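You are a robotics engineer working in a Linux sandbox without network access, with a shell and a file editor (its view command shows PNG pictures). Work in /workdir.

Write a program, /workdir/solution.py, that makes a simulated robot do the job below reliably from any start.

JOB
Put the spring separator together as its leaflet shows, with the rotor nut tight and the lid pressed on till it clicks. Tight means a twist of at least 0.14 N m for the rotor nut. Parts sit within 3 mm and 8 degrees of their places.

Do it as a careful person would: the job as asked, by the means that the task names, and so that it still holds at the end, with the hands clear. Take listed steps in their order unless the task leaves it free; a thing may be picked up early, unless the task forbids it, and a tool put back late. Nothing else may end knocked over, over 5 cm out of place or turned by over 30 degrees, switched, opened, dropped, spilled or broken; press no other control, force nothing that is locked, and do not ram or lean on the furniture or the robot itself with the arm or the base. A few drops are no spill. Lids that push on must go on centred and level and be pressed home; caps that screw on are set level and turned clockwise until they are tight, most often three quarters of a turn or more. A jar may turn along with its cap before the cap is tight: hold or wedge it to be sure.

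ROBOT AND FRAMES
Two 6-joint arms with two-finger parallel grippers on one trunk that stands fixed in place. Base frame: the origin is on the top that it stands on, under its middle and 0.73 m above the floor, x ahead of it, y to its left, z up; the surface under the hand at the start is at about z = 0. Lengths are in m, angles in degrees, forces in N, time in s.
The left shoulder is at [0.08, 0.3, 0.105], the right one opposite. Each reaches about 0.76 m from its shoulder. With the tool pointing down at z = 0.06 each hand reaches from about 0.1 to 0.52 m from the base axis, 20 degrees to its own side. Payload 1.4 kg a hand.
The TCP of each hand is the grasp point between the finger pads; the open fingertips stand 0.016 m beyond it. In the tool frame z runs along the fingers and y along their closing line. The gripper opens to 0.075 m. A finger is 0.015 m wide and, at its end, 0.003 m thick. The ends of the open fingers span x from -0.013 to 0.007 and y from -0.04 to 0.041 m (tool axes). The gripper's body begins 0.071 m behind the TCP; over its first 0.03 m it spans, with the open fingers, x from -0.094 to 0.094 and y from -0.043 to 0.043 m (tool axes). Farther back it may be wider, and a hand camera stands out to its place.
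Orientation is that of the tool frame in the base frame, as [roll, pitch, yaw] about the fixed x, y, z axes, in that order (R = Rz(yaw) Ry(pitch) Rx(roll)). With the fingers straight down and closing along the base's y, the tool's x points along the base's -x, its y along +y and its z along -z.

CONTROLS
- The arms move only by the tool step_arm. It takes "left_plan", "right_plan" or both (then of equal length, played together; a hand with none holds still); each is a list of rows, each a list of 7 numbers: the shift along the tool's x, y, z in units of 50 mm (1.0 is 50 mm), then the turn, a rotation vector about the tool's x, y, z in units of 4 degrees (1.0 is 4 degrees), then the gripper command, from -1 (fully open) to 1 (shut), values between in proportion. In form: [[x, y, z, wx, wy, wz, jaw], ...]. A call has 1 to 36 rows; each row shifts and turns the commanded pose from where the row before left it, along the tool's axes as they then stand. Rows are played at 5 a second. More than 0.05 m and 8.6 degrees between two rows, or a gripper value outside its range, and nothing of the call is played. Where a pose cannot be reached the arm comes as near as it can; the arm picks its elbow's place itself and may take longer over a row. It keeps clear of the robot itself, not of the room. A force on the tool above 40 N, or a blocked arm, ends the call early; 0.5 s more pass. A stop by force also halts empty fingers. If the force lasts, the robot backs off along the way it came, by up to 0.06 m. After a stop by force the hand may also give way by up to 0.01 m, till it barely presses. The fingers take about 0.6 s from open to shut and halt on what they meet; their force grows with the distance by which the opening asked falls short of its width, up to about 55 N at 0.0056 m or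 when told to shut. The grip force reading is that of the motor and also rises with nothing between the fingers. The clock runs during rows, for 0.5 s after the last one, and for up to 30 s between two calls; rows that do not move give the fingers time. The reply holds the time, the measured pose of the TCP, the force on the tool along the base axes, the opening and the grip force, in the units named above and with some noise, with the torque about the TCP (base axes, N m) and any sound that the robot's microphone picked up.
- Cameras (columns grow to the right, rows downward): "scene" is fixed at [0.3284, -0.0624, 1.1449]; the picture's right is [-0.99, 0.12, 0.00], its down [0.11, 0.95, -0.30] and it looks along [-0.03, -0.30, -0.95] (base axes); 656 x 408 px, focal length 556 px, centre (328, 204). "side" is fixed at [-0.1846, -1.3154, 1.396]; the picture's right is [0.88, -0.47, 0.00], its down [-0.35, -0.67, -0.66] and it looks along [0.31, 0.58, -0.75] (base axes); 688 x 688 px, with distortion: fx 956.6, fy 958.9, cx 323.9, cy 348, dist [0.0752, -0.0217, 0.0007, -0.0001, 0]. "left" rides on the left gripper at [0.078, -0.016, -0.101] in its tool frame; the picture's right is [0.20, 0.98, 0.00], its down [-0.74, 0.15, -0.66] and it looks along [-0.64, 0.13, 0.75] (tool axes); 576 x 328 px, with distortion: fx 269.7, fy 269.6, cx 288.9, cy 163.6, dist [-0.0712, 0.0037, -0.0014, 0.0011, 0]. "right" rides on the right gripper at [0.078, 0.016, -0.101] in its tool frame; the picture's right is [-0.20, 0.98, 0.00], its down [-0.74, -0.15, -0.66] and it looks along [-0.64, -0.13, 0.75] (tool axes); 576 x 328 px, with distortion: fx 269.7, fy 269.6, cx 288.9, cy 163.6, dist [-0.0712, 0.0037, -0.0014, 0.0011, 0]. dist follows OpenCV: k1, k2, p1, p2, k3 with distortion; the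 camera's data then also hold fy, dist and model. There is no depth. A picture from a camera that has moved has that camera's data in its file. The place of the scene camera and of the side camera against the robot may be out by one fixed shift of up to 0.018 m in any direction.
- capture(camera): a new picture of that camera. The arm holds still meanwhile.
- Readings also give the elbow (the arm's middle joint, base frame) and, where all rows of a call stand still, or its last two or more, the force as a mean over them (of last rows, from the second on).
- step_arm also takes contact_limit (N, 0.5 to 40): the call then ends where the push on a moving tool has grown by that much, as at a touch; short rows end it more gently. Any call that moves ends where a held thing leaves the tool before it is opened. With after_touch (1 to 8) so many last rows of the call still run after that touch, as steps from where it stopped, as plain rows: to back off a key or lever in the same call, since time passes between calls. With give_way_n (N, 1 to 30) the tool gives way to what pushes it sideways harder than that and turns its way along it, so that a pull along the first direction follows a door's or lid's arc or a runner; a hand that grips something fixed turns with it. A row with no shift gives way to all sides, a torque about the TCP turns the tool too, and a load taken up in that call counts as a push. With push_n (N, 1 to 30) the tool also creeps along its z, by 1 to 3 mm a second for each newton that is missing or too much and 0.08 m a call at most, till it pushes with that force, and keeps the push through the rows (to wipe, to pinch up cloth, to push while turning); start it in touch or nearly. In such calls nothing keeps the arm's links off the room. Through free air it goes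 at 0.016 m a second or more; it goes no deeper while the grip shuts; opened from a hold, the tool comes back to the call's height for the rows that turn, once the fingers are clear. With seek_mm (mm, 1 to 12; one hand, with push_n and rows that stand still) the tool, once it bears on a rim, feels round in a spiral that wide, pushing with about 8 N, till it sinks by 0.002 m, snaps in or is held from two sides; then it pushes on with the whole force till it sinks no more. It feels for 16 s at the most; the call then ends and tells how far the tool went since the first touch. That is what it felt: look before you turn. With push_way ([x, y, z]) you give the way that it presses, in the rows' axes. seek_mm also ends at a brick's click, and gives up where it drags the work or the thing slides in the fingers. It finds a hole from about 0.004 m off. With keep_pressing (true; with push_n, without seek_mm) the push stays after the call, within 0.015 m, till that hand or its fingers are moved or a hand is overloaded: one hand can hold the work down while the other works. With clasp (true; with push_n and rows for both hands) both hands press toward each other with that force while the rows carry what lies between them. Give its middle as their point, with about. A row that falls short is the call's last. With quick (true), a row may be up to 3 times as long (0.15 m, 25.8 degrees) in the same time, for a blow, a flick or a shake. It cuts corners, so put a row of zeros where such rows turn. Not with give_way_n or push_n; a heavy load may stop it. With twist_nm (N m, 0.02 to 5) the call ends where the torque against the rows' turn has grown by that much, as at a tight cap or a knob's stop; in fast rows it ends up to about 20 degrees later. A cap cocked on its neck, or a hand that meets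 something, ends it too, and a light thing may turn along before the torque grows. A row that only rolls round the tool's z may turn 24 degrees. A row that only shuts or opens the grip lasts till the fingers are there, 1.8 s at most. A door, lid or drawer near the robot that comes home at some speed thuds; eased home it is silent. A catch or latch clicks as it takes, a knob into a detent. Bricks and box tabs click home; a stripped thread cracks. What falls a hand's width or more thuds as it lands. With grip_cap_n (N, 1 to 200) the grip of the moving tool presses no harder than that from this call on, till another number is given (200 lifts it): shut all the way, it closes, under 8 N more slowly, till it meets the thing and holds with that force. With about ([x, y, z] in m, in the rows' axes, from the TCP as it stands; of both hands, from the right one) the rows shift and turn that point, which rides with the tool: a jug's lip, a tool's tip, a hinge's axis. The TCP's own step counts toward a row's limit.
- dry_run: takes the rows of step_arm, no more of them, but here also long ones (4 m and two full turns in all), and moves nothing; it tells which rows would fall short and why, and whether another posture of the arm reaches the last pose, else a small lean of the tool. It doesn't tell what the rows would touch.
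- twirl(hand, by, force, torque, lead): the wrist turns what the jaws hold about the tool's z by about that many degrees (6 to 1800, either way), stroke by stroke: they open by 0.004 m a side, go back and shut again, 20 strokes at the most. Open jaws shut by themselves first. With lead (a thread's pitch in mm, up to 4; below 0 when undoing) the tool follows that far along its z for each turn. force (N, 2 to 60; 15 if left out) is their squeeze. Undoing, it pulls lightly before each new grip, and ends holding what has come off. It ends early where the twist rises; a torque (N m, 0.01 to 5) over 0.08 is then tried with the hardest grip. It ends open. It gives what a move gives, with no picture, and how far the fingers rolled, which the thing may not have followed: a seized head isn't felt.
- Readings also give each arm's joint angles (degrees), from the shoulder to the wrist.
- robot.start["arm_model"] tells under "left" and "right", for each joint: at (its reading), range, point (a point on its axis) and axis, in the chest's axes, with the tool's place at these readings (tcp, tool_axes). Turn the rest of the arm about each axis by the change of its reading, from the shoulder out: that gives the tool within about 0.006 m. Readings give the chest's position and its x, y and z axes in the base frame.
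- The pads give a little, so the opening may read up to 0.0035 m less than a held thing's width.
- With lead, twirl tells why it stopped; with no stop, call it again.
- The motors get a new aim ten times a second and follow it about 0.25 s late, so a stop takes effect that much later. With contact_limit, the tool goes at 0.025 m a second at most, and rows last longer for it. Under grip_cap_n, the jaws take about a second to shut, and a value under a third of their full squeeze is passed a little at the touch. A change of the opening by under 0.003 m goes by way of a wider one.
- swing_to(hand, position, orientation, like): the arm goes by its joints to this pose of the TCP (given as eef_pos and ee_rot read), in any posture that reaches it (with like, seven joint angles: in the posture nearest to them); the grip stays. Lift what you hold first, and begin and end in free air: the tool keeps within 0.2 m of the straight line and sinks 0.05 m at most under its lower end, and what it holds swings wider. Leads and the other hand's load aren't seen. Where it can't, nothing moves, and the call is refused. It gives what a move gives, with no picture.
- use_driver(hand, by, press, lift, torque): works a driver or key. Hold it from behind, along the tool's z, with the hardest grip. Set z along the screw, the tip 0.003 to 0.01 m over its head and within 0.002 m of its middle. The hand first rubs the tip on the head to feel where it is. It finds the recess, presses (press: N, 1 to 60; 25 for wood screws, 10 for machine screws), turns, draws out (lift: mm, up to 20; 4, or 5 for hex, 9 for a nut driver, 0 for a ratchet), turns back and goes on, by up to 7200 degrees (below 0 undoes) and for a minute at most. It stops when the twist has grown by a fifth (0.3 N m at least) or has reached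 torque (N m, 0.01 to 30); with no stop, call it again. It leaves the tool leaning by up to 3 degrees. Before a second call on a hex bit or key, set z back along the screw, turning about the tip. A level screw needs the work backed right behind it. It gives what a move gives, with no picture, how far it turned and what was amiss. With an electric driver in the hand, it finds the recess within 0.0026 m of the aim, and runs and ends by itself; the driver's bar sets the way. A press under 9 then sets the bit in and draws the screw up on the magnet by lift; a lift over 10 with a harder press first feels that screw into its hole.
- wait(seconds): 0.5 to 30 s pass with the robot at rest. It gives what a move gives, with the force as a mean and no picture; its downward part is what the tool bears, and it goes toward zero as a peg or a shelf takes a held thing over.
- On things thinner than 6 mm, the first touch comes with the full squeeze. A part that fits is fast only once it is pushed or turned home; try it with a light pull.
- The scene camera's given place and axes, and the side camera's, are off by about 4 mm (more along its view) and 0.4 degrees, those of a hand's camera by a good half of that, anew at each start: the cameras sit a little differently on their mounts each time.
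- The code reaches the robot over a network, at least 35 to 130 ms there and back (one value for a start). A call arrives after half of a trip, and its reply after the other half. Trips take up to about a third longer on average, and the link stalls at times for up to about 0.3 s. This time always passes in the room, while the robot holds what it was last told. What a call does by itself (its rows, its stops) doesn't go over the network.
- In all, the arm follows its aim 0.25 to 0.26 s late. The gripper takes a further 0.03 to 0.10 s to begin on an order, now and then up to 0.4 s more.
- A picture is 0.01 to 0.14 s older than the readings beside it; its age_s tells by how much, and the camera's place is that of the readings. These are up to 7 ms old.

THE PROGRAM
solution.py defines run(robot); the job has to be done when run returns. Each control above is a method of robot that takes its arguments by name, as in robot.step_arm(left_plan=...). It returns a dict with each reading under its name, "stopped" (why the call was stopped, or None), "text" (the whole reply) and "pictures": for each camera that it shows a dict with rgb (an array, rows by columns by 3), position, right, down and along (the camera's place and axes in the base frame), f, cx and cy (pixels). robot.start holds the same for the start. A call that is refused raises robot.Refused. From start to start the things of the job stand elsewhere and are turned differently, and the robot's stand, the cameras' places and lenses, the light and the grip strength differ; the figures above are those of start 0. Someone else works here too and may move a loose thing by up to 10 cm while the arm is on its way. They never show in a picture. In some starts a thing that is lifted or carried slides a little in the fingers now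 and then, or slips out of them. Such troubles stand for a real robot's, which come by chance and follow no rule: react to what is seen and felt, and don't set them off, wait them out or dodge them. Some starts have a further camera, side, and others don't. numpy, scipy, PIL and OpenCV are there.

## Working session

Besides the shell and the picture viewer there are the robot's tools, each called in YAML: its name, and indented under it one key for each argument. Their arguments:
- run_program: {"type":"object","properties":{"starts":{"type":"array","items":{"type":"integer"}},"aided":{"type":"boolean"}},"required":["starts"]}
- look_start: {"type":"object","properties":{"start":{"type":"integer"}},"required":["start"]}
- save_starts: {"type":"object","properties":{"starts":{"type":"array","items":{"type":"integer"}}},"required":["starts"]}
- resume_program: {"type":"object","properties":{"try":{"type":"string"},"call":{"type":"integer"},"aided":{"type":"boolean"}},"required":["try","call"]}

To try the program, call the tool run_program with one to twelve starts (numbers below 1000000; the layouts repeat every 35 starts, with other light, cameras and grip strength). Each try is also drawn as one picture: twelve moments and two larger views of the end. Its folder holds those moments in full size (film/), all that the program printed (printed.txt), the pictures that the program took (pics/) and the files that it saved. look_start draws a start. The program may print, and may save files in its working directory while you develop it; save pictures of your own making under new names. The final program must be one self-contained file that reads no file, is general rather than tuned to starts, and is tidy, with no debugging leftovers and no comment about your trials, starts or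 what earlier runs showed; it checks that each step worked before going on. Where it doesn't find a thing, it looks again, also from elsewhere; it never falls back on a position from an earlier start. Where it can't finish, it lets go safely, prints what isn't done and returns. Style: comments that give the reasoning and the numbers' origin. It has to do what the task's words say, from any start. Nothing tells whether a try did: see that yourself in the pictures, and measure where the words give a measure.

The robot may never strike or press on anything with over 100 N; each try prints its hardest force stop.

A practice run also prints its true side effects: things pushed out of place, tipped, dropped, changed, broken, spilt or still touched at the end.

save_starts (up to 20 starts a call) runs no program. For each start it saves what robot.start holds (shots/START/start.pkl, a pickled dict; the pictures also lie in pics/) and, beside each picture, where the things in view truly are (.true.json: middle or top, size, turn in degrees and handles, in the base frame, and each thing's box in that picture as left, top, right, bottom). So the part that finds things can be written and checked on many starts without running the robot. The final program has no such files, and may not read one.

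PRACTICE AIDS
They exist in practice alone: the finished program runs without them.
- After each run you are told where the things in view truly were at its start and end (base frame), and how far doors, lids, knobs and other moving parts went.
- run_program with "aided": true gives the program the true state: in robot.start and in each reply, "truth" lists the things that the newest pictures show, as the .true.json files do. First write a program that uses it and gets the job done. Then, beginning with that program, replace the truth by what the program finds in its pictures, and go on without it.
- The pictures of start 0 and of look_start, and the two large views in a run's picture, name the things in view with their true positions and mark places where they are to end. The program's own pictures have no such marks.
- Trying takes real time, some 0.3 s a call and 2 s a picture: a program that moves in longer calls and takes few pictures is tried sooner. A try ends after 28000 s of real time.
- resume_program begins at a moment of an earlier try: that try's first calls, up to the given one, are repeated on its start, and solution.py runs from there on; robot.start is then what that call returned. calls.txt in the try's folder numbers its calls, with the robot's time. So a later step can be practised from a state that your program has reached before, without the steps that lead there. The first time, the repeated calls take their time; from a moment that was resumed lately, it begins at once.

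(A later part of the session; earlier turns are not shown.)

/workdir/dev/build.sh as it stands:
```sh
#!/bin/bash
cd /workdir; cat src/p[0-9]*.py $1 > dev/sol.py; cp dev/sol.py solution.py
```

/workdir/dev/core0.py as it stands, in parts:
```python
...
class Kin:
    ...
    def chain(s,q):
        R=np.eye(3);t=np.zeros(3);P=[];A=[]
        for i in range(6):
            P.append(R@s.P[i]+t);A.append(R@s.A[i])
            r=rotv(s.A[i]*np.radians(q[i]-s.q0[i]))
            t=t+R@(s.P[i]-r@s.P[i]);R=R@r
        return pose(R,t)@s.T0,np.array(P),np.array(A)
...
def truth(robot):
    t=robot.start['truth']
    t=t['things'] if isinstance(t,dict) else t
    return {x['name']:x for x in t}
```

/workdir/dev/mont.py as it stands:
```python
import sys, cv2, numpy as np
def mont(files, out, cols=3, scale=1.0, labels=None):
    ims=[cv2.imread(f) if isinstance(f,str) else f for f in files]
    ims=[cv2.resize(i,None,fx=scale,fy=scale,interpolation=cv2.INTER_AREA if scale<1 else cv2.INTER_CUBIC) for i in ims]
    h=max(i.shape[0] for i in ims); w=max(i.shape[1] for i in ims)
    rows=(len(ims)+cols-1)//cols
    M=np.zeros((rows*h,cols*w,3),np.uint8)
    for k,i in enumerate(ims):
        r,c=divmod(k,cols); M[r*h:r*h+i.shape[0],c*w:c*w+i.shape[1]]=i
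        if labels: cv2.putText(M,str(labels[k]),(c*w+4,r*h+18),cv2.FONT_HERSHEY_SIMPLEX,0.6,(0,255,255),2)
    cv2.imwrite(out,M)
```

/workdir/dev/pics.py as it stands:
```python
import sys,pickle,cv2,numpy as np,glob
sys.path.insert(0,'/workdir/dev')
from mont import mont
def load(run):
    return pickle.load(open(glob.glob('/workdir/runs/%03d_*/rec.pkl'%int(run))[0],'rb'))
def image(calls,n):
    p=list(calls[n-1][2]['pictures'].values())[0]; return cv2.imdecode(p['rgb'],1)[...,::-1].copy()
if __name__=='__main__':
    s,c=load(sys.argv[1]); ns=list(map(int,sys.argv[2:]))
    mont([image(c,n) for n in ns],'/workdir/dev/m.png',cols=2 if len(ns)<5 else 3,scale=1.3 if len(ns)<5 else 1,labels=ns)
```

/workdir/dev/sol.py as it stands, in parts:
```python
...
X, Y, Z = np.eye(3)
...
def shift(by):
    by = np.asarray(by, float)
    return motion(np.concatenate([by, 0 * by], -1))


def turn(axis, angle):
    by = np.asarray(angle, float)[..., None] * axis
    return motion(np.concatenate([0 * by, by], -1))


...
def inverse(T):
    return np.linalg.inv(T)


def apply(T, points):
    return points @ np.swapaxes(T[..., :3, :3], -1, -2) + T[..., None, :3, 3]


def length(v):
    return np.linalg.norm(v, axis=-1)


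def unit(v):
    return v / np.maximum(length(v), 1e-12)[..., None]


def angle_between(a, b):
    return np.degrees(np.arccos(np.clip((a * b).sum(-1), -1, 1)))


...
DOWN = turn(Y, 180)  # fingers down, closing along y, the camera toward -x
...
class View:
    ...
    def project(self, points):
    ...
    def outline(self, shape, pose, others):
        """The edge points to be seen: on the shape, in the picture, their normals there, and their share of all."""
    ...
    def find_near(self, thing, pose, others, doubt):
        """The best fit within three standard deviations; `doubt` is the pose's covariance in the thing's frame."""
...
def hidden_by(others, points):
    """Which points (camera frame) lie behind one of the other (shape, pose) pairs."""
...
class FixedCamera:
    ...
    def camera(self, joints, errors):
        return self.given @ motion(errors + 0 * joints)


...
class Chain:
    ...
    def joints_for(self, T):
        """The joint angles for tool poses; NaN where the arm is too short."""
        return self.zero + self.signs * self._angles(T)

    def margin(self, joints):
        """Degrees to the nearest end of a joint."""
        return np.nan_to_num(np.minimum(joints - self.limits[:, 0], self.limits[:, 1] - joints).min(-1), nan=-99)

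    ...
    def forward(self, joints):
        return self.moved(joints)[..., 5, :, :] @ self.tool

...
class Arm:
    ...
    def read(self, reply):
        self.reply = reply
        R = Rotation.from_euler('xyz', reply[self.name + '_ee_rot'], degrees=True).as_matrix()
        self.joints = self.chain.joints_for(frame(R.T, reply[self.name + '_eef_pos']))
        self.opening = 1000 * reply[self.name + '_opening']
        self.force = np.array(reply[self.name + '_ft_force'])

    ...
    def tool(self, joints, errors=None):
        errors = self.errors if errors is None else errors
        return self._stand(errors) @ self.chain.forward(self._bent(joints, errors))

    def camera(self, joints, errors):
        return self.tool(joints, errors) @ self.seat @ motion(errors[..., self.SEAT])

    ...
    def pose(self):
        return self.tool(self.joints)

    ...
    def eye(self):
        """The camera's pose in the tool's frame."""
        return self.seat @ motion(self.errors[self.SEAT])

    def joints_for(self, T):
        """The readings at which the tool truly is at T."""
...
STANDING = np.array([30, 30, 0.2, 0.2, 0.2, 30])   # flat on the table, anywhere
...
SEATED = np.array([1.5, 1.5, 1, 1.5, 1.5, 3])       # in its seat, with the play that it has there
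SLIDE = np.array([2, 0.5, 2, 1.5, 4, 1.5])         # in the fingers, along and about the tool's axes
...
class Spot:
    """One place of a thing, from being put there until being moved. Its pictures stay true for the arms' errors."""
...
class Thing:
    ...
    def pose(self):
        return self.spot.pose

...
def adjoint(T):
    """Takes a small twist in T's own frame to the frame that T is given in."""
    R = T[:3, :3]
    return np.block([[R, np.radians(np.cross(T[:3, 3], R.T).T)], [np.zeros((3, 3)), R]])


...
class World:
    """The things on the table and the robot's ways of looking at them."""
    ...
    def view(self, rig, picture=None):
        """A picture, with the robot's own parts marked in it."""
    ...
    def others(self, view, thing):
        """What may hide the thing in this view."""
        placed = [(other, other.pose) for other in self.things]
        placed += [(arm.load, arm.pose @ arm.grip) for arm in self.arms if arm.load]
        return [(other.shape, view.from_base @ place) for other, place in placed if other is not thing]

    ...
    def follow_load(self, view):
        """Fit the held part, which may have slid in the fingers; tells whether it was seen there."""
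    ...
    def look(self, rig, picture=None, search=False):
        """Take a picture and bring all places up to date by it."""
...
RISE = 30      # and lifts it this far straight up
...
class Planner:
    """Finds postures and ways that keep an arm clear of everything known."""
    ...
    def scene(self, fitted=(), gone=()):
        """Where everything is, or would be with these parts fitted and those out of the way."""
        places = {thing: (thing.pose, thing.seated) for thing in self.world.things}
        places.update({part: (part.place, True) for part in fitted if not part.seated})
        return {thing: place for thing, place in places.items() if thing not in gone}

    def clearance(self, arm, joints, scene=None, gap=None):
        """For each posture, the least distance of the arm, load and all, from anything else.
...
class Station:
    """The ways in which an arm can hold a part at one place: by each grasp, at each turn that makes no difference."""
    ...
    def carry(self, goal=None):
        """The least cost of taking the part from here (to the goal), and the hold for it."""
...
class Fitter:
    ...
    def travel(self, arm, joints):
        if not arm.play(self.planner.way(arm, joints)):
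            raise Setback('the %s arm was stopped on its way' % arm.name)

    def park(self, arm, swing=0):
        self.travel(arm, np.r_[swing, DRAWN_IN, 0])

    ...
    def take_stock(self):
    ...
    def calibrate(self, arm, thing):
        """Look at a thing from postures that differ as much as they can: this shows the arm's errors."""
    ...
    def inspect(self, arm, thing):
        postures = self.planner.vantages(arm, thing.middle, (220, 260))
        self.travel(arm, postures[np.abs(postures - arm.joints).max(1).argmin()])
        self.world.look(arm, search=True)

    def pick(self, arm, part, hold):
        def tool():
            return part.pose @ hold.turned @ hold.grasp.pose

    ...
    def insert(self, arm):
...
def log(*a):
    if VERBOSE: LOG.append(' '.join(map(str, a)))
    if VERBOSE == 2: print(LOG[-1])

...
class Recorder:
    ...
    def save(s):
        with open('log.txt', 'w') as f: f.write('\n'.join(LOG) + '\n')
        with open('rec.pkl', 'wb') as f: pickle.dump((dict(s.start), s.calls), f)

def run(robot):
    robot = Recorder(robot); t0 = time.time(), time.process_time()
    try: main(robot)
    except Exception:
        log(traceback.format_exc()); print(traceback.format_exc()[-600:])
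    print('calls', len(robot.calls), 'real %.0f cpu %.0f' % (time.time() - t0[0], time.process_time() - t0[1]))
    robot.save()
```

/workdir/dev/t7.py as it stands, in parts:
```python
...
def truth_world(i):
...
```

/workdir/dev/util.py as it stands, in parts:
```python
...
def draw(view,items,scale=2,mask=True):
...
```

View /workdir/dev/m.png

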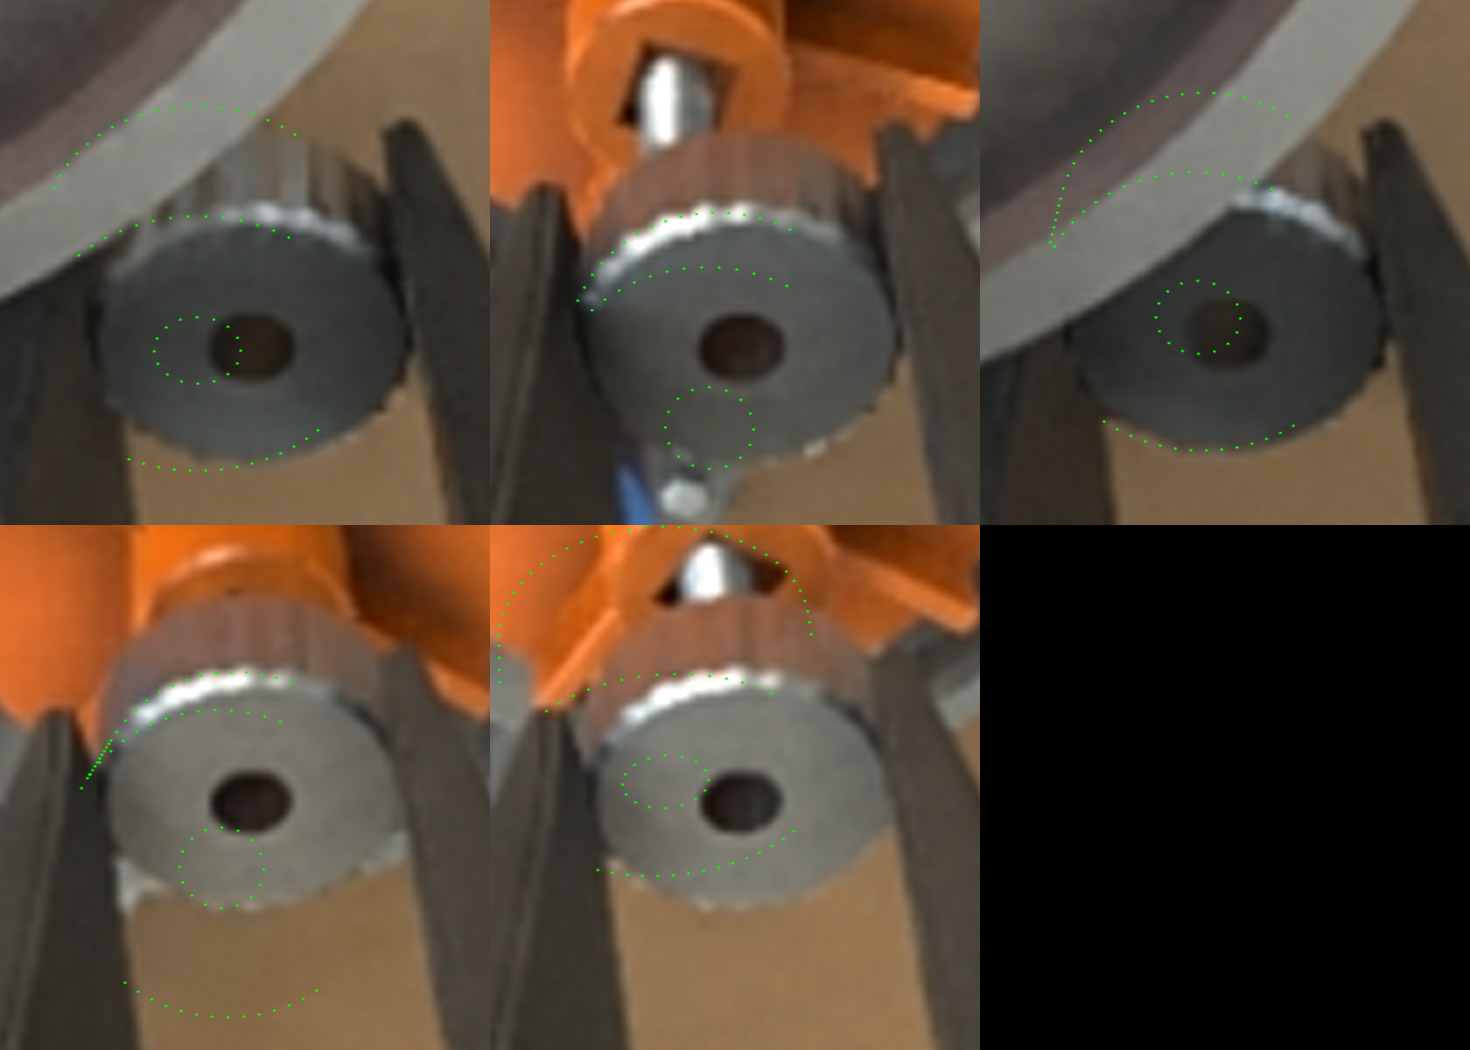

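```bash
cd /workdir && export OMP_NUM_THREADS=1 OPENBLAS_NUM_THREADS=1 && python3 - <<'E'
p='src/p9_debug.py'; s=open(p).read()
s=s.replace("def run(robot):","""STATES = {}
_view = World.view
def _spy(w, rig, picture=None):
    v = _view(w, rig, picture)
    if hasattr(w.robot, 'calls'):
        everything = [w.base, w.rest] + w.leaflets + w.parts
        STATES[len(w.robot.calls)] = dict(errors=[r.errors.copy() for r in w.arms + w.cameras], poses=[t.spot and (t.pose.copy(), t.seated) for t in everything],
            arms=[(a.joints, a.opening, a.load and everything.index(a.load), a.grip) for a in w.arms])
    return v
World.view = _spy

def run(robot):""").replace("pickle.dump((dict(s.start), s.calls), f)","pickle.dump((dict(s.start), s.calls), f)\n        with open('states.pkl', 'wb') as f: pickle.dump(STATES, f)")
open(p,'w').write(s)
E
dev/build.sh
cat > dev/replay.py <<'E'
import sys,os,glob; sys.path.insert(0,'/workdir/dev')
from pics import load
import cv2,pickle
class Refused(Exception): pass
class Replay:
    Refused=Refused
    def __init__(s,run): s.start,s.rec=load(run); s.n=0
    def __getattr__(s,name):
        def call(**k):
            nm,kk,r=s.rec[s.n]; s.n+=1
            assert nm==name,(s.n,nm,name)
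            if isinstance(r,str): raise Refused(r)
            r=dict(r); r['pictures']={n:{**p,'rgb':cv2.imdecode(p['rgb'],1)} for n,p in r['pictures'].items()}
            return r
        return call
if __name__=='__main__':
    import sol
    d=glob.glob('/workdir/runs/%03d_*'%int(sys.argv[1]))[0]; r=Replay(sys.argv[1])
    os.makedirs('/tmp/replay',exist_ok=True); os.chdir('/tmp/replay'); sol.run(r)
    if len(sys.argv)>2: os.system('cp states.pkl '+d)
E
python3 dev/replay.py 12 copy | tail -3
cat > dev/held.py <<'E'
from util import *
from pics import load,image
import sol,glob; sol.VERBOSE=False
class R: pass
def state(run,n):
    s,c=load(run); R.start=s; w=World(R); S=pickle.load(open(glob.glob('/workdir/runs/%03d_*/states.pkl'%int(run))[0],'rb'))[n]
    everything=[w.base,w.rest]+w.leaflets+w.parts
    for r,e in zip(w.arms+w.cameras,S['errors']): r.errors=e
    for t,p in zip(everything,S['poses']):
        if p: t.spot=Spot(p[0],SEATED if p[1] else STANDING); t.seated=p[1]
    for a,(q,o,l,g) in zip(w.arms,S['arms']): a.joints,a.opening,a.load,a.grip=q,o,l and everything[l],g; a.aim=a.chain.forward(q)
    name,p=list(c[n-1][2]['pictures'].items())[0]; p=dict(p); p['rgb']=cv2.imdecode(p['rgb'],1)
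    rig=[r for r in w.arms+w.cameras if r.name==name][0]
    v=w.view(rig,p); v.truth={t['name']:t for t in c[n-1][2].get('truth',[])}
    return w,rig,v
def crop(view,items,box,k):
    im=draw(view,items,scale=k,mask=False); x0,y0,x1,y1=box; return im[y0*k:y1*k,x0*k:x1*k]
E
cat > dev/t10.py <<'E'
from held import *
out=[]
for run,n in ((12,89),(12,91),(12,101)):
    w,arm,v=state(run,n); part=w.nut; print(arm.errors)
    best=[]
    for dz in (0,3,6):
        grip=inverse(shift(7*Z)@DOWN@shift([2.5,0,4.5-16-dz]))
        A=adjoint(inverse(grip)@shift(10*Z))
        f=v.find_near(part,inverse(arm.eye)@grip,w.others(v,part),A@np.diag(SLIDE**2)@A.T)
        g=arm.eye@f.pose; C=inverse(f.H+inverse(A@np.diag(SLIDE**2)@A.T)); P=v.pose@f.pose
        print(run,n,dz,'merit %.2f'%f.merit,'foot',g[:3,3],'axis',np.degrees(g[:2,2]),'sd',np.sqrt(np.diag(C)),'centre',apply(inverse(w.base.pose)@P,7*Z[None])[0],'tilt %.1f'%angle_between(P[:3,2],Z), v.truth['rotor nut']['centre'],v.truth['rotor nut']['tilt'])
        best.append((f.merit,f.pose))
        out.append(crop(v,[(part.shape,f.pose)],(260,100,330,175),7))
mont(out,'dev/m.png',cols=3,scale=1)
E
python3 dev/t10.py
```

```text
sol.Setback: the right arm does not reach that far

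calls 123 real 22 cpu 22
[ 0.2  -8.56  0.84 -0.36 -0.86 -0.   -0.13  0.01  0.98  0.58  0.43 -0.13  0.    0.04  0.01  0.33  0.42 -0.13 -2.46  1.78 -7.19 -0.03 -0.21  0.07]
12 89 0 merit 0.56 foot [-3.93  0.67 18.95] axis [-1.41 -0.01] sd [1.29 0.37 1.33 1.31 1.51 1.49] centre [-68.29 -38.83  29.93] tilt 1.9 [0.26, 0.035, 0.033] 0
12 89 3 merit 0.54 foot [-5.24  0.35 20.4 ] axis [-0.64  0.76] sd [1.31 0.38 1.38 1.34 1.56 1.49] centre [-69.5  -38.92  28.46] tilt 1.3 [0.26, 0.035, 0.033] 0
12 89 6 merit 0.57 foot [-6.77  0.26 21.96] axis [1.1  0.07] sd [1.28 0.4  1.42 1.35 1.63 1.49] centre [-70.81 -39.08  26.89] tilt 0.6 [0.26, 0.035, 0.033] 0
[-0.03 -8.23  0.18 -0.33 -0.87 -0.   -0.15  0.    0.8   0.69  0.45 -0.17  0.    0.04  0.03  0.33  0.4  -0.16 -2.51  1.92 -7.21 -0.01 -0.2   0.08]
12 91 0 merit 0.40 foot [ 0.38  1.23 22.28] axis [-9.68  0.76] sd [0.87 0.3  0.83 1.15 0.88 1.49] centre [ -4.31  -2.78 121.61] tilt 7.7 [0.296, -0.03, 0.118] 3
12 91 3 merit 0.42 foot [-0.18  1.26 23.03] axis [-9.38  0.23] sd [0.88 0.31 0.85 1.14 0.89 1.49] centre [ -3.91  -2.39 120.89] tilt 7.5 [0.296, -0.03, 0.118] 3
12 91 6 merit 0.36 foot [-2.62  0.98 25.65] axis [-3.06 -0.21] sd [0.78 0.29 0.94 1.01 0.93 1.49] centre [ -2.49  -1.33 118.4 ] tilt 2.3 [0.296, -0.03, 0.118] 3
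[ 0.11 -8.67 -0.7  -0.36 -0.9  -0.   -0.07  0.01  0.64  0.91  0.42 -0.12  0.    0.03  0.02  0.27  0.38 -0.18 -2.76  1.83 -7.17 -0.01 -0.21  0.1 ]
12 101 0 merit 0.39 foot [ 0.9   0.94 21.98] axis [-10.28   1.06] sd [0.91 0.3  0.86 1.1  0.89 1.49] centre [ -1.46  -0.92 121.15] tilt 1.2 [0.299, -0.033, 0.117] 5
12 101 3 merit 0.35 foot [ 1.31  1.01 21.18] axis [-6.03  0.83] sd [0.81 0.29 0.89 1.03 0.88 1.49] centre [ -2.22  -1.65 121.86] tilt 3.6 [0.299, -0.033, 0.117] 5
12 101 6 merit 0.40 foot [-0.87  0.93 24.06] axis [-8.89  0.06] sd [0.91 0.33 0.89 1.11 0.9  1.49] centre [ -0.03   0.38 119.39] tilt 1.9 [0.299, -0.033, 0.117] 5
```

View /workdir/dev/m.png

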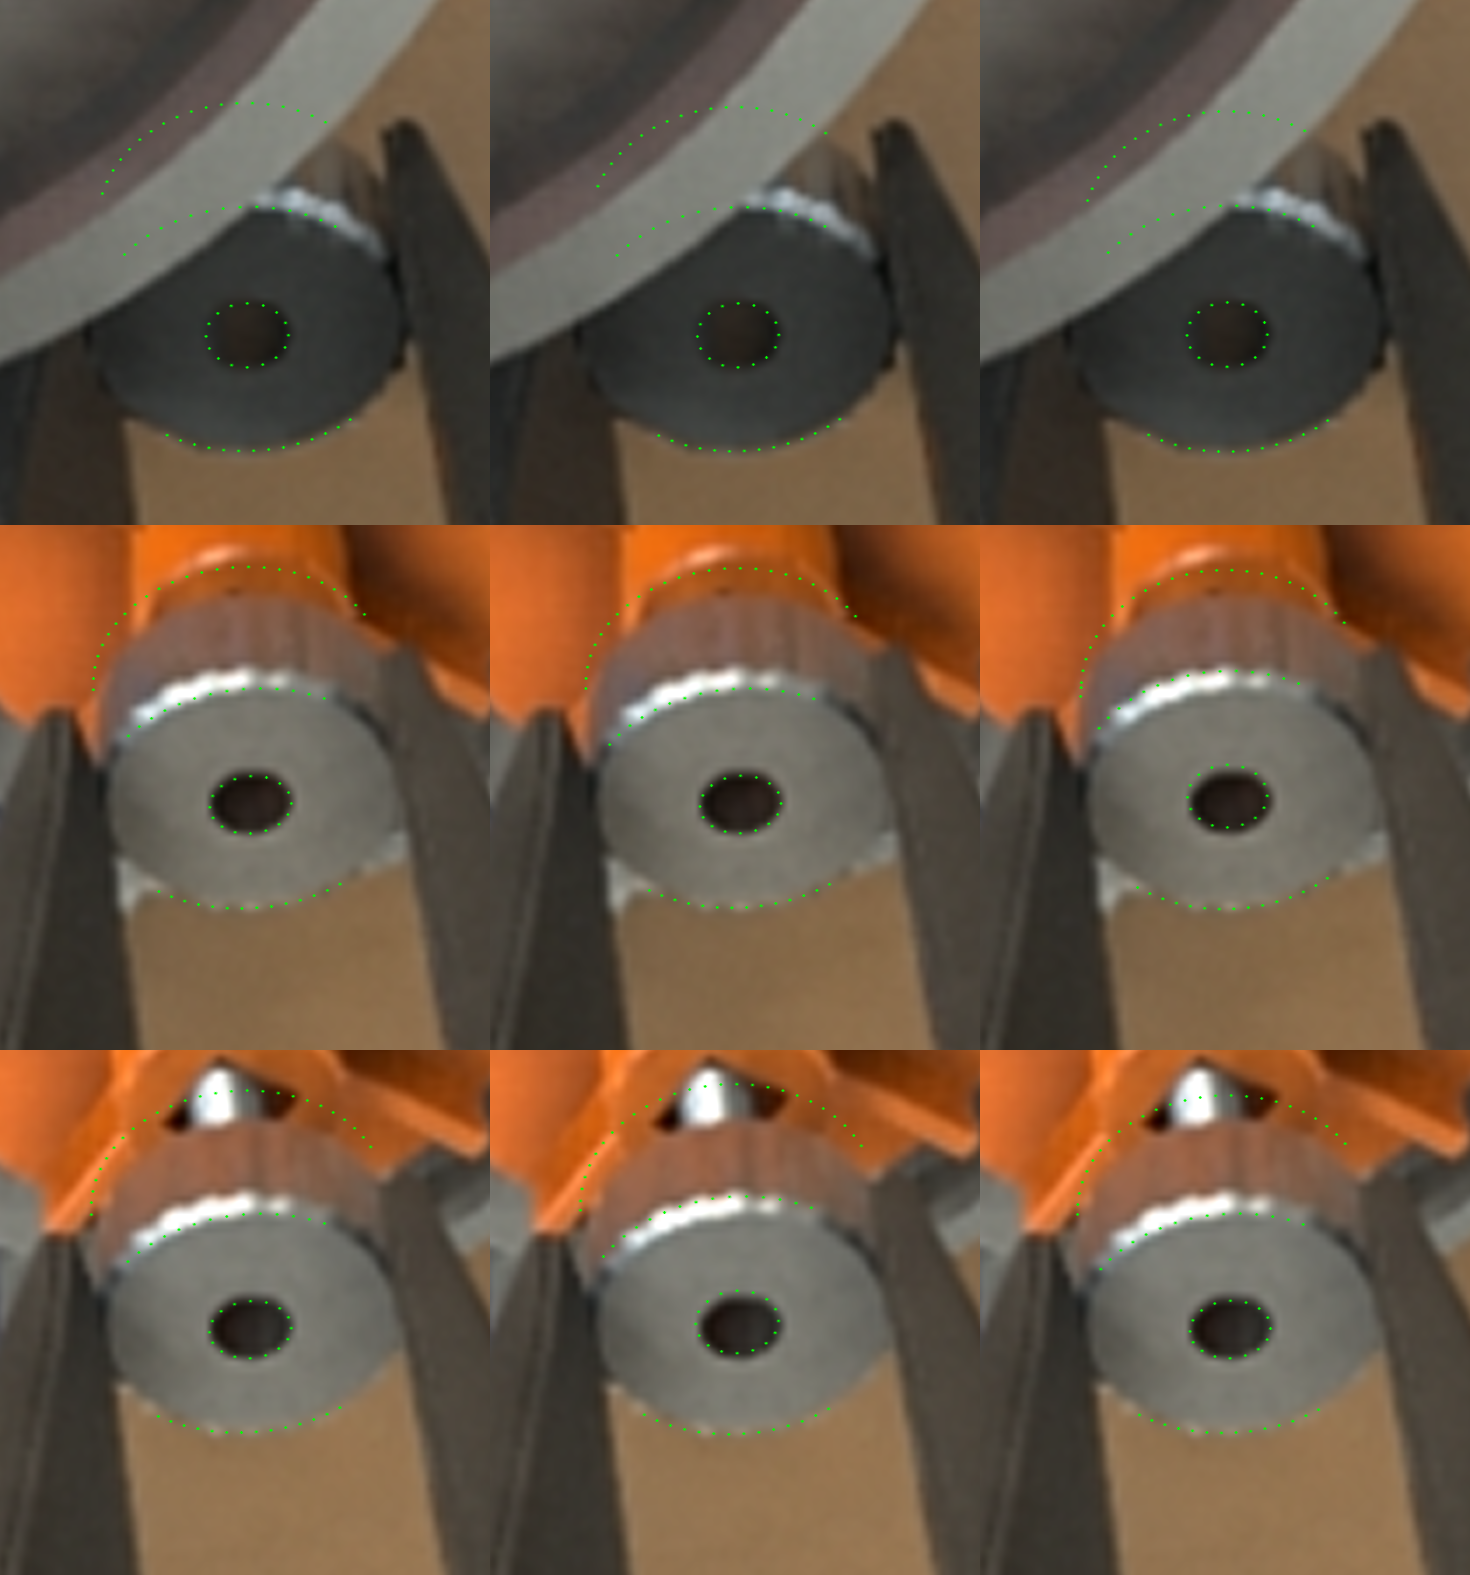

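```bash
cd /workdir && export OMP_NUM_THREADS=1 OPENBLAS_NUM_THREADS=1 && cat > dev/t11.py <<'E'
from held import *
S=pickle.load(open(glob.glob('runs/012*/states.pkl')[0],'rb')); out=[]; lab=[]
for n in S:
    if n==0 or n>85: continue
    w,arm,v=state(12,n)
    if not w.nut.spot or arm not in w.arms: continue
    P=v.from_base@w.nut.pose; _,uv,_,share=v.outline(w.nut.shape,P,w.others(v,w.nut))
    if share<0.7: continue
    c=uv.mean(0).round().astype(int); r=int(5000/P[2,3])
    if (c<r).any() or (c+r>v.size).any(): continue
    el=angle_between(unit(v.pose[:3,3]-w.nut.middle),Z)
    im=v.rgb[c[1]-r:c[1]+r,c[0]-r:c[0]+r,::-1].astype(np.uint8); out.append(cv2.resize(im,(360,360),interpolation=cv2.INTER_CUBIC)); lab.append('%d %.0fdeg %.0fmm'%(n,el,P[2,3]))
print(v.truth.get('rotor nut'),v.truth.get('thumb nut'))
mont(out,'dev/m.png',cols=4,scale=1,labels=lab)
E
python3 dev/t11.py; grep -h -A8 '"rotor nut"' shots/0/pics/*scene.true.json | head -30
```

```text
{'name': 'rotor nut', 'centre': [0.261, 0.035, 0.007], 'size': [0.025, 0.025, 0.014], 'yaw': 46.0, 'tilt': 0, 'foot_top_z': [0.0, 0.014]} {'name': 'thumb nut', 'centre': [0.323, 0.403, 0.007], 'size': [0.028, 0.028, 0.014], 'yaw': 90.0, 'tilt': 0, 'foot_top_z': [0.0, 0.014]}
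{"time_s": 0.0, "things": [{"name": "catch cup", "centre": [0.354, -0.258, 0.028], "size": [0.055, 0.055, 0.055], "yaw": 173.0, "tilt": 0, "foot_top_z": [0.0, 0.055], "box": [286, 263, 314, 293]}, {"name": "orange rotor", "centre": [0.219, -0.215, 0.013], "size": [0.064, 0.064, 0.026], "yaw": 24.0, "tilt": 0, "foot_top_z": [0.0, 0.026], "box": [353, 278, 385, 310]}, {"name": "separator drum", "centre": [0.46, -0.164, 0.031], "size": [0.144, 0.08, 0.062], "yaw": 78.0, "tilt": 0, "foot_top_z": [0.0, 0.062], "box": [231, 293, 276, 371]}, {"name": "chute gate", "centre": [0.439, -0.363, 0.006], "size": [0.012, 0.022, 0.037], "yaw": -162.0, "tilt": 90, "foot_top_z": [0.0, 0.012], "box": [247, 228, 266, 243]}, {"name": "feed hopper", "centre": [0.401, -0.587, 0.023], "size": [0.056, 0.056, 0.046], "yaw": -177.0, "tilt": 0, "foot_top_z": [0.0, 0.046], "box": [250, 119, 276, 144]}, {"name": "rotor nut", "centre": [0.157, -0.422, 0.007], "size": [0.025, 0.025, 0.014], "yaw": 117.0, "tilt": 0, "foot_top_z": [0.0, 0.014], "box": [378, 189, 390, 201]}, {"name": "drum lid", "centre": [0.188, -0.567, 0.014], "size": [0.084, 0.084, 0.027], "yaw": -117.0, "tilt": 0, "foot_top_z": [0.0, 0.027], "box": [342, 118, 379, 153]}, {"name": "return spring", "centre": [0.358, 0.338, 0.025], "size": [0.019, 0.019, 0.05], "yaw": 90.0, "tilt": 0, "foot_top_z": [0.0, 0.05]}, {"name": "press ram", "centre": [0.448, 0.373, 0.045], "size": [0.14, 0.032, 0.089], "yaw": -95.0, "tilt": 0, "foot_top_z": [0.0, 0.089]}, {"name": "return spring", "centre": [0.343, 0.408, 0.025], "size": [0.019, 0.019, 0.05], "yaw": 160.0, "tilt": 0, "foot_top_z": [0.0, 0.05]}, {"name": "brass die", "centre": [0.243, 0.173, 0.008], "size": [0.068, 0.036, 0.016], "yaw": -84.0, "tilt": 0, "foot_top_z": [0.0, 0.016]}, {"name": "hand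 press leaflet", "centre": [0.632, 0.188, 0.133], "size": [0.42, 0.193, 0.265], "yaw": -90.0, "tilt": 0, "foot_top_z": [0.0, 0.265]}, {"name": "thumb nut", "centre": [0.373, 0.053, 0.007], "size": [0.028, 0.028, 0.014], "yaw": 90.0, "tilt": 0, "foot_top_z": [0.0, 0.014]}, {"name": "gate rest", "centre": [0.238, -0.452, 0.007], "size": [0.04, 0.036, 0.014], "yaw": 0.0, "tilt": 0, "foot_top_z": [0.0, 0.014], "box": [335, 176, 355, 196]}, {"name": "press bridge", "centre": [0.463, 0.018, 0.006], "size": [0.14, 0.028, 0.012], "yaw": -86.0, "tilt": 0, "foot_top_z": [0.0, 0.012], "box": [247, 391, 264, 408]}, {"name": "palm knob", "centre": [0.283, 0.028, 0.015], "size": [0.04, 0.04, 0.029], "yaw": 90.0, "tilt": 0, "foot_top_z": [0.0, 0.029]}]}
```

View /workdir/dev/m.png

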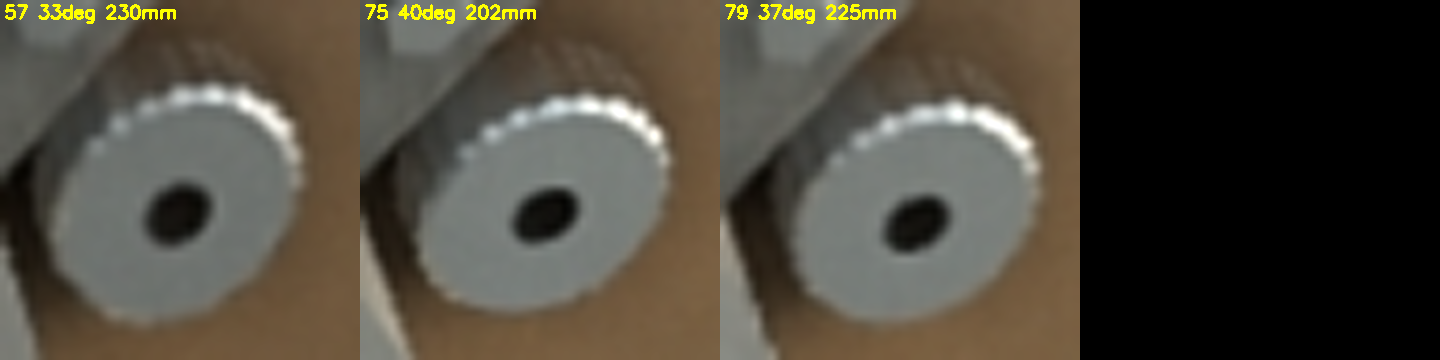

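```bash
cd /workdir && cat > dev/exp3.py <<'E'

def main(robot):
    f = Fitter(robot); w = f.world; P = f.planner
    f.take_stock()
    f.calibrate(w.main, w.base)
    right, left = w.arms
    rng = np.random.default_rng(0)
    for part in (w.nut,):
        if not part.spot or right not in part.spot.seen_by: f.inspect(right, part)
        _, hold = Station(P, right, part, part.pose, RISE, P.scene()).carry()
        home = part.pose
        f.pick(right, part, hold)
        for lean in (10, 40):
            T = shift([260, 0, 200]) @ turn(Z, 90) @ turn(Y, -lean) @ DOWN
            best = None
            for yaw in (0, 180, 90, -90, 45, -45):
                q = right.joints_for(T @ turn(Z, yaw))
                if right.chain.margin(q) > 3: best = q; break
            if best is None: log('no', lean); continue
            f.park(left)
            f.travel(right, best)
            w.follow_load(w.look(right))
            place = right.pose @ right.grip
            q = rng.uniform(left.chain.limits[:, 0] + 5, left.chain.limits[:, 1] - 5, (400000, 6)); q[:, 0] = rng.uniform(-70, -20, len(q))
            q = q[length(left.chain.forward(q)[:, :3, 3] - place[:3, 3]) < 160]
            C = left.camera(q, left.errors); p = (inverse(C) @ place)[:, :3, 3]; e = (inverse(place) @ C)[:, :3, 3]
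            side = np.abs(unit((inverse(right.pose) @ C)[:, :3, 3] - right.grip[:3, 3])[:, 1])
            ok = (length(p) < 190) & (np.abs(p[:, 0]) < 0.7 * p[:, 2]) & (p[:, 1] < -0.15 * p[:, 2]) & (p[:, 1] > -0.5 * p[:, 2]) & (unit(e)[:, 2] < (0.15 if lean < 20 else -0.2)) & (side < 0.6)
            q, p = q[ok], p[ok]; log('cands', len(q))
            if not len(q): continue
            ok = (P.clearance(left, q) > 25) & (length(left.tool(q)[:, :3, 3] - place[:3, 3]) > 60); q, p = q[ok], p[ok]; log('clear', len(q))
            for i in np.argsort(length(p))[:2]:
                try: f.travel(left, q[i])
                except Setback as e: log(e); continue
                v = w.view(left); log('nut at', v.project(apply(v.from_base, place[None, :3, 3])), length(p[i]))
E
dev/build.sh dev/exp3.py
```

```text
(no output)
```

run_program:
  starts: [5]
  aided: true

```text
start 5: the program ran to its end; ended at 68 s after 31 calls; force stops 0; side effects: ss nut is still touched; picture: runs/013_start5/film.png
truly, at the start (base frame, m): catch cup middle [0.404, -0.128, 0.028], turned -89.0 degrees; orange rotor middle [0.26, 0.055, 0.013], turned 174.0 degrees; separator drum middle [0.412, 0.142, 0.031], turned -96.0 degrees; chute gate middle [0.439, -0.057, 0.006], turned -18.0 degrees; feed hopper middle [0.43, -0.276, 0.023], turned 162.0 degrees; rotor nut middle [0.375, 0.006, 0.007], turned -46.0 degrees; drum lid middle [0.312, -0.275, 0.014], turned 17.0 degrees; thumb nut middle [0.333, 0.333, 0.007], turned 90.0 degrees; press bridge middle [0.413, 0.368, 0.006], turned -86.0 degrees; thumb nut middle [0.323, 0.403, 0.007], turned 90.0 degrees; spring separator leaflet middle [0.581, -0.078, 0.133], turned -91.0 degrees; hand press leaflet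 middle [0.582, 0.538, 0.133], turned -90.0 degrees; gate rest middle [0.188, -0.102, 0.007], turned 0.0 degrees
truly, at the end (base frame, m): catch cup middle [0.404, -0.128, 0.028], turned -89.0 degrees; orange rotor middle [0.26, 0.055, 0.013], turned 174.0 degrees; separator drum middle [0.412, 0.142, 0.031], turned -96.0 degrees; chute gate middle [0.439, -0.057, 0.006], turned -18.0 degrees; feed hopper middle [0.43, -0.276, 0.023], turned 162.0 degrees; rotor nut middle [0.255, 0.0, 0.19], turned 24.0 degrees; drum lid middle [0.312, -0.275, 0.014], turned 17.0 degrees; palm knob middle [0.233, 0.378, 0.015], turned 90.0 degrees; thumb nut middle [0.333, 0.333, 0.007], turned 90.0 degrees; gate rest middle [0.188, -0.102, 0.007], turned 0.0 degrees; thumb nut middle [0.323, 0.403, 0.007], turned 90.0 degrees; press bridge middle [0.413, 0.368, 0.006], turned -86.0 degrees; brass die middle [0.193, 0.523, 0.008], turned -84.0 degrees; spring separator leaflet middle [0.581, -0.078, 0.133], turned -91.0 degrees; hand press leaflet middle [0.582, 0.538, 0.133], turned -90.0 degrees
calls 31 real 84 cpu 17
```

```bash
cd /workdir && tail -32 runs/013*/log.txt | cut -c1-200
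```

```text
way right 10.9 (4, np.float64(0.0), np.float64(0.0))
[8]
look right base 0.63 rotor 0.58 r nut 0.63 drum 0.68
way right 0.8 (4, np.float64(0.0), np.float64(0.0))
[10]
look right base 0.54  rest 0.37 rotor 0.54
way right 0.8 (4, np.float64(8.0), np.float64(8.0))
[12]
look right base 0.64 h cup 0.69 rotor 0.47  gate 0.59 opper 0.67
way right 1.6 (4, np.float64(0.0), np.float64(0.0))
[14]
look right base 0.58  rest 0.55 h cup 0.63 opper 0.62
way right 0.8 (4, np.float64(0.0), np.float64(0.0))
[16]
look right base 0.60  rest 0.62 h cup 0.84 rotor 0.50  gate 0.60
way right 0.8 (4, np.float64(0.0), np.float64(0.0))
[18]
look right base 0.60  rest 0.58 h cup 0.69 r nut 0.51  gate 0.61 lid 0.68
way right 0.8 (4, np.float64(0.0), np.float64(18.0))
[20]
look right base 0.57 h cup 0.72 r nut 0.68 drum 0.61  gate 0.63
shut [-0.55 -0.56 -0.59  0.16  0.04  0.11] 24.1 59.9 [-1.06 -0.28 -0.79 -0.05 -0.15  0.11]
[28]
look right base 0.56 h cup 0.74 drum 0.64  gate 0.66
  load rotor nut merit 0.55 share 0.26 moved [-0.33 -0.14 -1.46  1.59  0.25 -0.09] open 24.1
no 10
way left 15.0 (4, np.float64(0.0), np.int64(0))
way right 0.8 (4, np.float64(8.0), np.float64(0.0))
[31]
look right drum 0.62
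  load rotor nut merit 0.43 share 0.48 moved [ 1.23  0.08 -1.75 -0.51  3.71  0.07] open 24.1
cands 0
```

```bash
cd /workdir && cat > dev/exp3.py <<'E'

def low_views(f, arm, target, low, high, n=3, far=(105, 150)):
    rng = np.random.default_rng(0); N = 60000
    heading = np.degrees(np.arctan2(*(target - arm.foot)[1::-1]))
    R = turn(Z, heading + rng.uniform(-50, 50, N)) @ turn(Y, -rng.uniform(0, 85, N)) @ turn(Z, rng.uniform(-120, 120, N)) @ DOWN
    spot = apply(arm.eye, unit(np.c_[rng.uniform(-.7, .7, N), rng.uniform(-.42, -.2, N), np.ones(N)]) * rng.uniform(*far, N)[:, None])
    q = arm.joints_for(shift(target) @ R @ shift(-spot)); q = q[arm.chain.margin(q) > 3]
    e = arm.camera(q, arm.errors)[:, :3, 3] - target; a = angle_between(unit(e), Z); ok = (a > low) & (a < high); q, e = q[ok][:1500], e[ok][:1500]
    if not len(q): return []
    ok = f.planner.clearance(arm, q) > 13; q, e = q[ok], e[ok]
    ok = np.array([not hidden_by([(t.shape, inverse(arm.camera(j, arm.errors)) @ t.pose) for t in f.world.things if length(t.middle - target) > 30], apply(inverse(arm.camera(j, arm.errors)), target[None]))[0] for j in q], bool); q, e = q[ok], e[ok]
    log('views', len(q)); return q[np.argsort(length(e))[:n]]

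def main(robot):
    f = Fitter(robot); w = f.world; P = f.planner
    f.take_stock()
    f.calibrate(w.main, w.base)
    arm = w.main
    for thing, at, ranges in ((w.nut, 7, ((50, 60), (60, 68), (68, 75), (75, 90))), (w.base, 100, ((60, 70), (80, 100)))):
      for low, high in ranges:
        target = apply(thing.pose, at * Z[None])[0]
        for q in low_views(f, arm, target, low, high, 1):
            try: f.travel(arm, q)
            except Setback as e: log(e); continue
            v = w.look(arm); log('AT', v.project(apply(v.from_base, target[None])))
E
dev/build.sh dev/exp3.py; export OMP_NUM_THREADS=1 OPENBLAS_NUM_THREADS=1; cat > /tmp/t.py <<'E'
import sys; sys.path.insert(0,'/workdir/dev')
from t7 import *
import sol; sol.VERBOSE=2
for i in (0,7,4):
    w=truth_world(i); f=Fitter.__new__(Fitter); f.world=w; f.planner=Planner(w); print(i)
    for r in ((60,68),(68,75),(75,90)): low_views(f,w.main,w.nut.middle,*r)
    low_views(f,w.main,apply(w.base.pose,100*Z[None])[0],80,100)
E
timeout 300 python3 /tmp/t.py
```

```text
0
views 134
views 111
views 19
views 0
7
views 83
views 85
views 9
views 0
4
views 325
views 315
views 49
views 0
```

run_program:
  starts: [4]
  aided: true

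```text
start 4: the program ran to its end; ended at 54 s after 20 calls; force stops 0; side effects: none; picture: runs/014_start4/film.png
truly, at the start (base frame, m): catch cup middle [0.48, -0.317, 0.028], turned -151.0 degrees; orange rotor middle [0.174, -0.018, 0.013], turned 113.0 degrees; separator drum middle [0.344, 0.093, 0.031], turned 57.0 degrees; chute gate middle [0.151, -0.218, 0.006], turned -51.0 degrees; feed hopper middle [0.365, -0.32, 0.023], turned -103.0 degrees; rotor nut middle [0.18, -0.111, 0.007], turned -153.0 degrees; drum lid middle [0.251, -0.357, 0.014], turned -93.0 degrees; thumb nut middle [0.383, 0.283, 0.007], turned 90.0 degrees; thumb nut middle [0.373, 0.353, 0.007], turned 90.0 degrees; press bridge middle [0.463, 0.318, 0.006], turned -86.0 degrees; palm knob middle [0.283, 0.328, 0.015], turned 90.0 degrees; gate rest middle [0.238, -0.152, 0.007], turned 0.0 degrees; brass die middle [0.243, 0.473, 0.008], turned -84.0 degrees; spring separator leaflet middle [0.632, -0.122, 0.133], turned -90.0 degrees; hand press leaflet middle [0.632, 0.488, 0.133], turned -90.0 degrees; press ram middle [0.448, 0.673, 0.045], turned -95.0 degrees
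truly, at the end (base frame, m): catch cup middle [0.48, -0.317, 0.028], turned -151.0 degrees; orange rotor middle [0.174, -0.018, 0.013], turned 113.0 degrees; separator drum middle [0.344, 0.093, 0.031], turned 57.0 degrees; chute gate middle [0.151, -0.218, 0.006], turned -51.0 degrees; feed hopper middle [0.365, -0.32, 0.023], turned -103.0 degrees; rotor nut middle [0.18, -0.111, 0.007], turned -153.0 degrees; drum lid middle [0.251, -0.357, 0.014], turned -93.0 degrees; gate rest middle [0.238, -0.152, 0.007], turned 0.0 degrees; palm knob middle [0.283, 0.328, 0.015], turned 90.0 degrees; thumb nut middle [0.373, 0.353, 0.007], turned 90.0 degrees; thumb nut middle [0.383, 0.283, 0.007], turned 90.0 degrees; brass die middle [0.243, 0.473, 0.008], turned -84.0 degrees; press bridge middle [0.463, 0.318, 0.006], turned -86.0 degrees; spring separator leaflet middle [0.632, -0.122, 0.133], turned -90.0 degrees
Traceback (most recent call last):
  File "solution.py", line 1668, in run
    try: main(robot)
         ~~~~^^^^^^^
  File "solution.py", line 1693, in main
    target = apply(thing.pose, at * Z[None])[0]
                   ^^^^^^^^^^
  File "solution.py", line 852, in pose
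    return self.spot.pose
           ^^^^^^^^^^^^^^
AttributeError: 'NoneType' object has no attribute 'pose'

calls 20 real 64 cpu 16
```

```bash
cd /workdir && export OMP_NUM_THREADS=1 OPENBLAS_NUM_THREADS=1; tail -24 runs/014*/log.txt | cut -c1-200; cat > dev/t11.py <<'E'
from held import *
run=14
S=pickle.load(open(glob.glob('runs/%03d*/states.pkl'%run)[0],'rb')); out=[]; lab=[]
for n in list(S)[-6:]:
    w,arm,v=state(run,n)
    if not w.nut.spot or arm not in w.arms: continue
    P=v.from_base@w.nut.pose; _,uv,_,share=v.outline(w.nut.shape,P,w.others(v,w.nut))
    if share<0.5: continue
    c=uv.mean(0).round().astype(int); r=int(5000/P[2,3])
    el=angle_between(unit(v.pose[:3,3]-w.nut.middle),Z)
    x0,y0=np.maximum(c-r,0)
    for items in ([],[(w.nut.shape,P)]):
        out.append(cv2.resize(crop(v,items,(x0,y0,x0+2*r,y0+2*r),5),(370,370),interpolation=cv2.INTER_AREA)); lab.append('%d %.0fdeg %.0fmm'%(n,el,P[2,3]))
mont(out,'dev/m.png',cols=4,scale=1,labels=lab)
E
python3 dev/t11.py
```

```text
[16]
look right base 0.56  rest 0.57 r nut 0.58  gate 0.48 opper 0.53
way right 6.3 (4, np.float64(0.0), np.float64(0.0))
[18]
look right base 0.49  rest 0.46 rotor 0.57 r nut 0.52  gate 0.56 lid 0.50 opper 0.66
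views 301
way right 0.8 (4, np.float64(0.0), np.float64(8.0))
[20]
    track rotor nut share 1.00 merit 0.33 chi 26.4
    track drum share 0.90 merit 0.52 chi 72.8
look right base 0.50  rest 0.44 drum 0.52
AT [[138.39  80.9 ]]
Traceback (most recent call last):
  File "solution.py", line 1668, in run
    try: main(robot)
         ~~~~^^^^^^^
  File "solution.py", line 1693, in main
    target = apply(thing.pose, at * Z[None])[0]
                   ^^^^^^^^^^
  File "solution.py", line 852, in pose
    return self.spot.pose
           ^^^^^^^^^^^^^^
AttributeError: 'NoneType' object has no attribute 'pose'
```

View /workdir/dev/m.png

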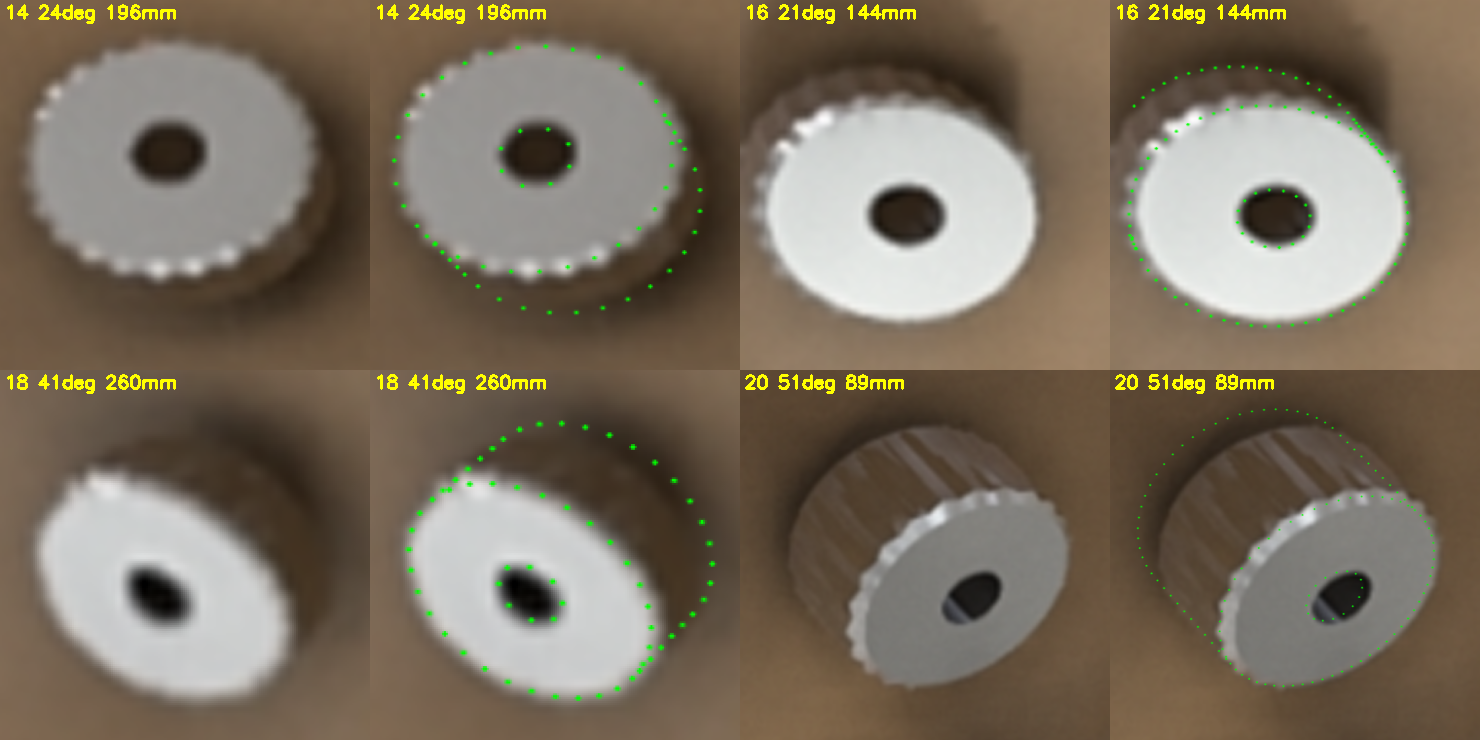

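```bash
cd /workdir && python3 - <<'E'
p='dev/exp3.py'; s=open(p).read()
s=s.replace("v = w.look(arm); log","keep = w.nut.spot; v = w.look(arm); w.nut.spot = keep; log").replace(", (w.base, 100, ((60, 70), (80, 100)))):",", (w.base, 100, ((45, 55), (55, 65), (65, 80)))):")
open(p,'w').write(s)
E
dev/build.sh dev/exp3.py
```

```text
(no output)
```

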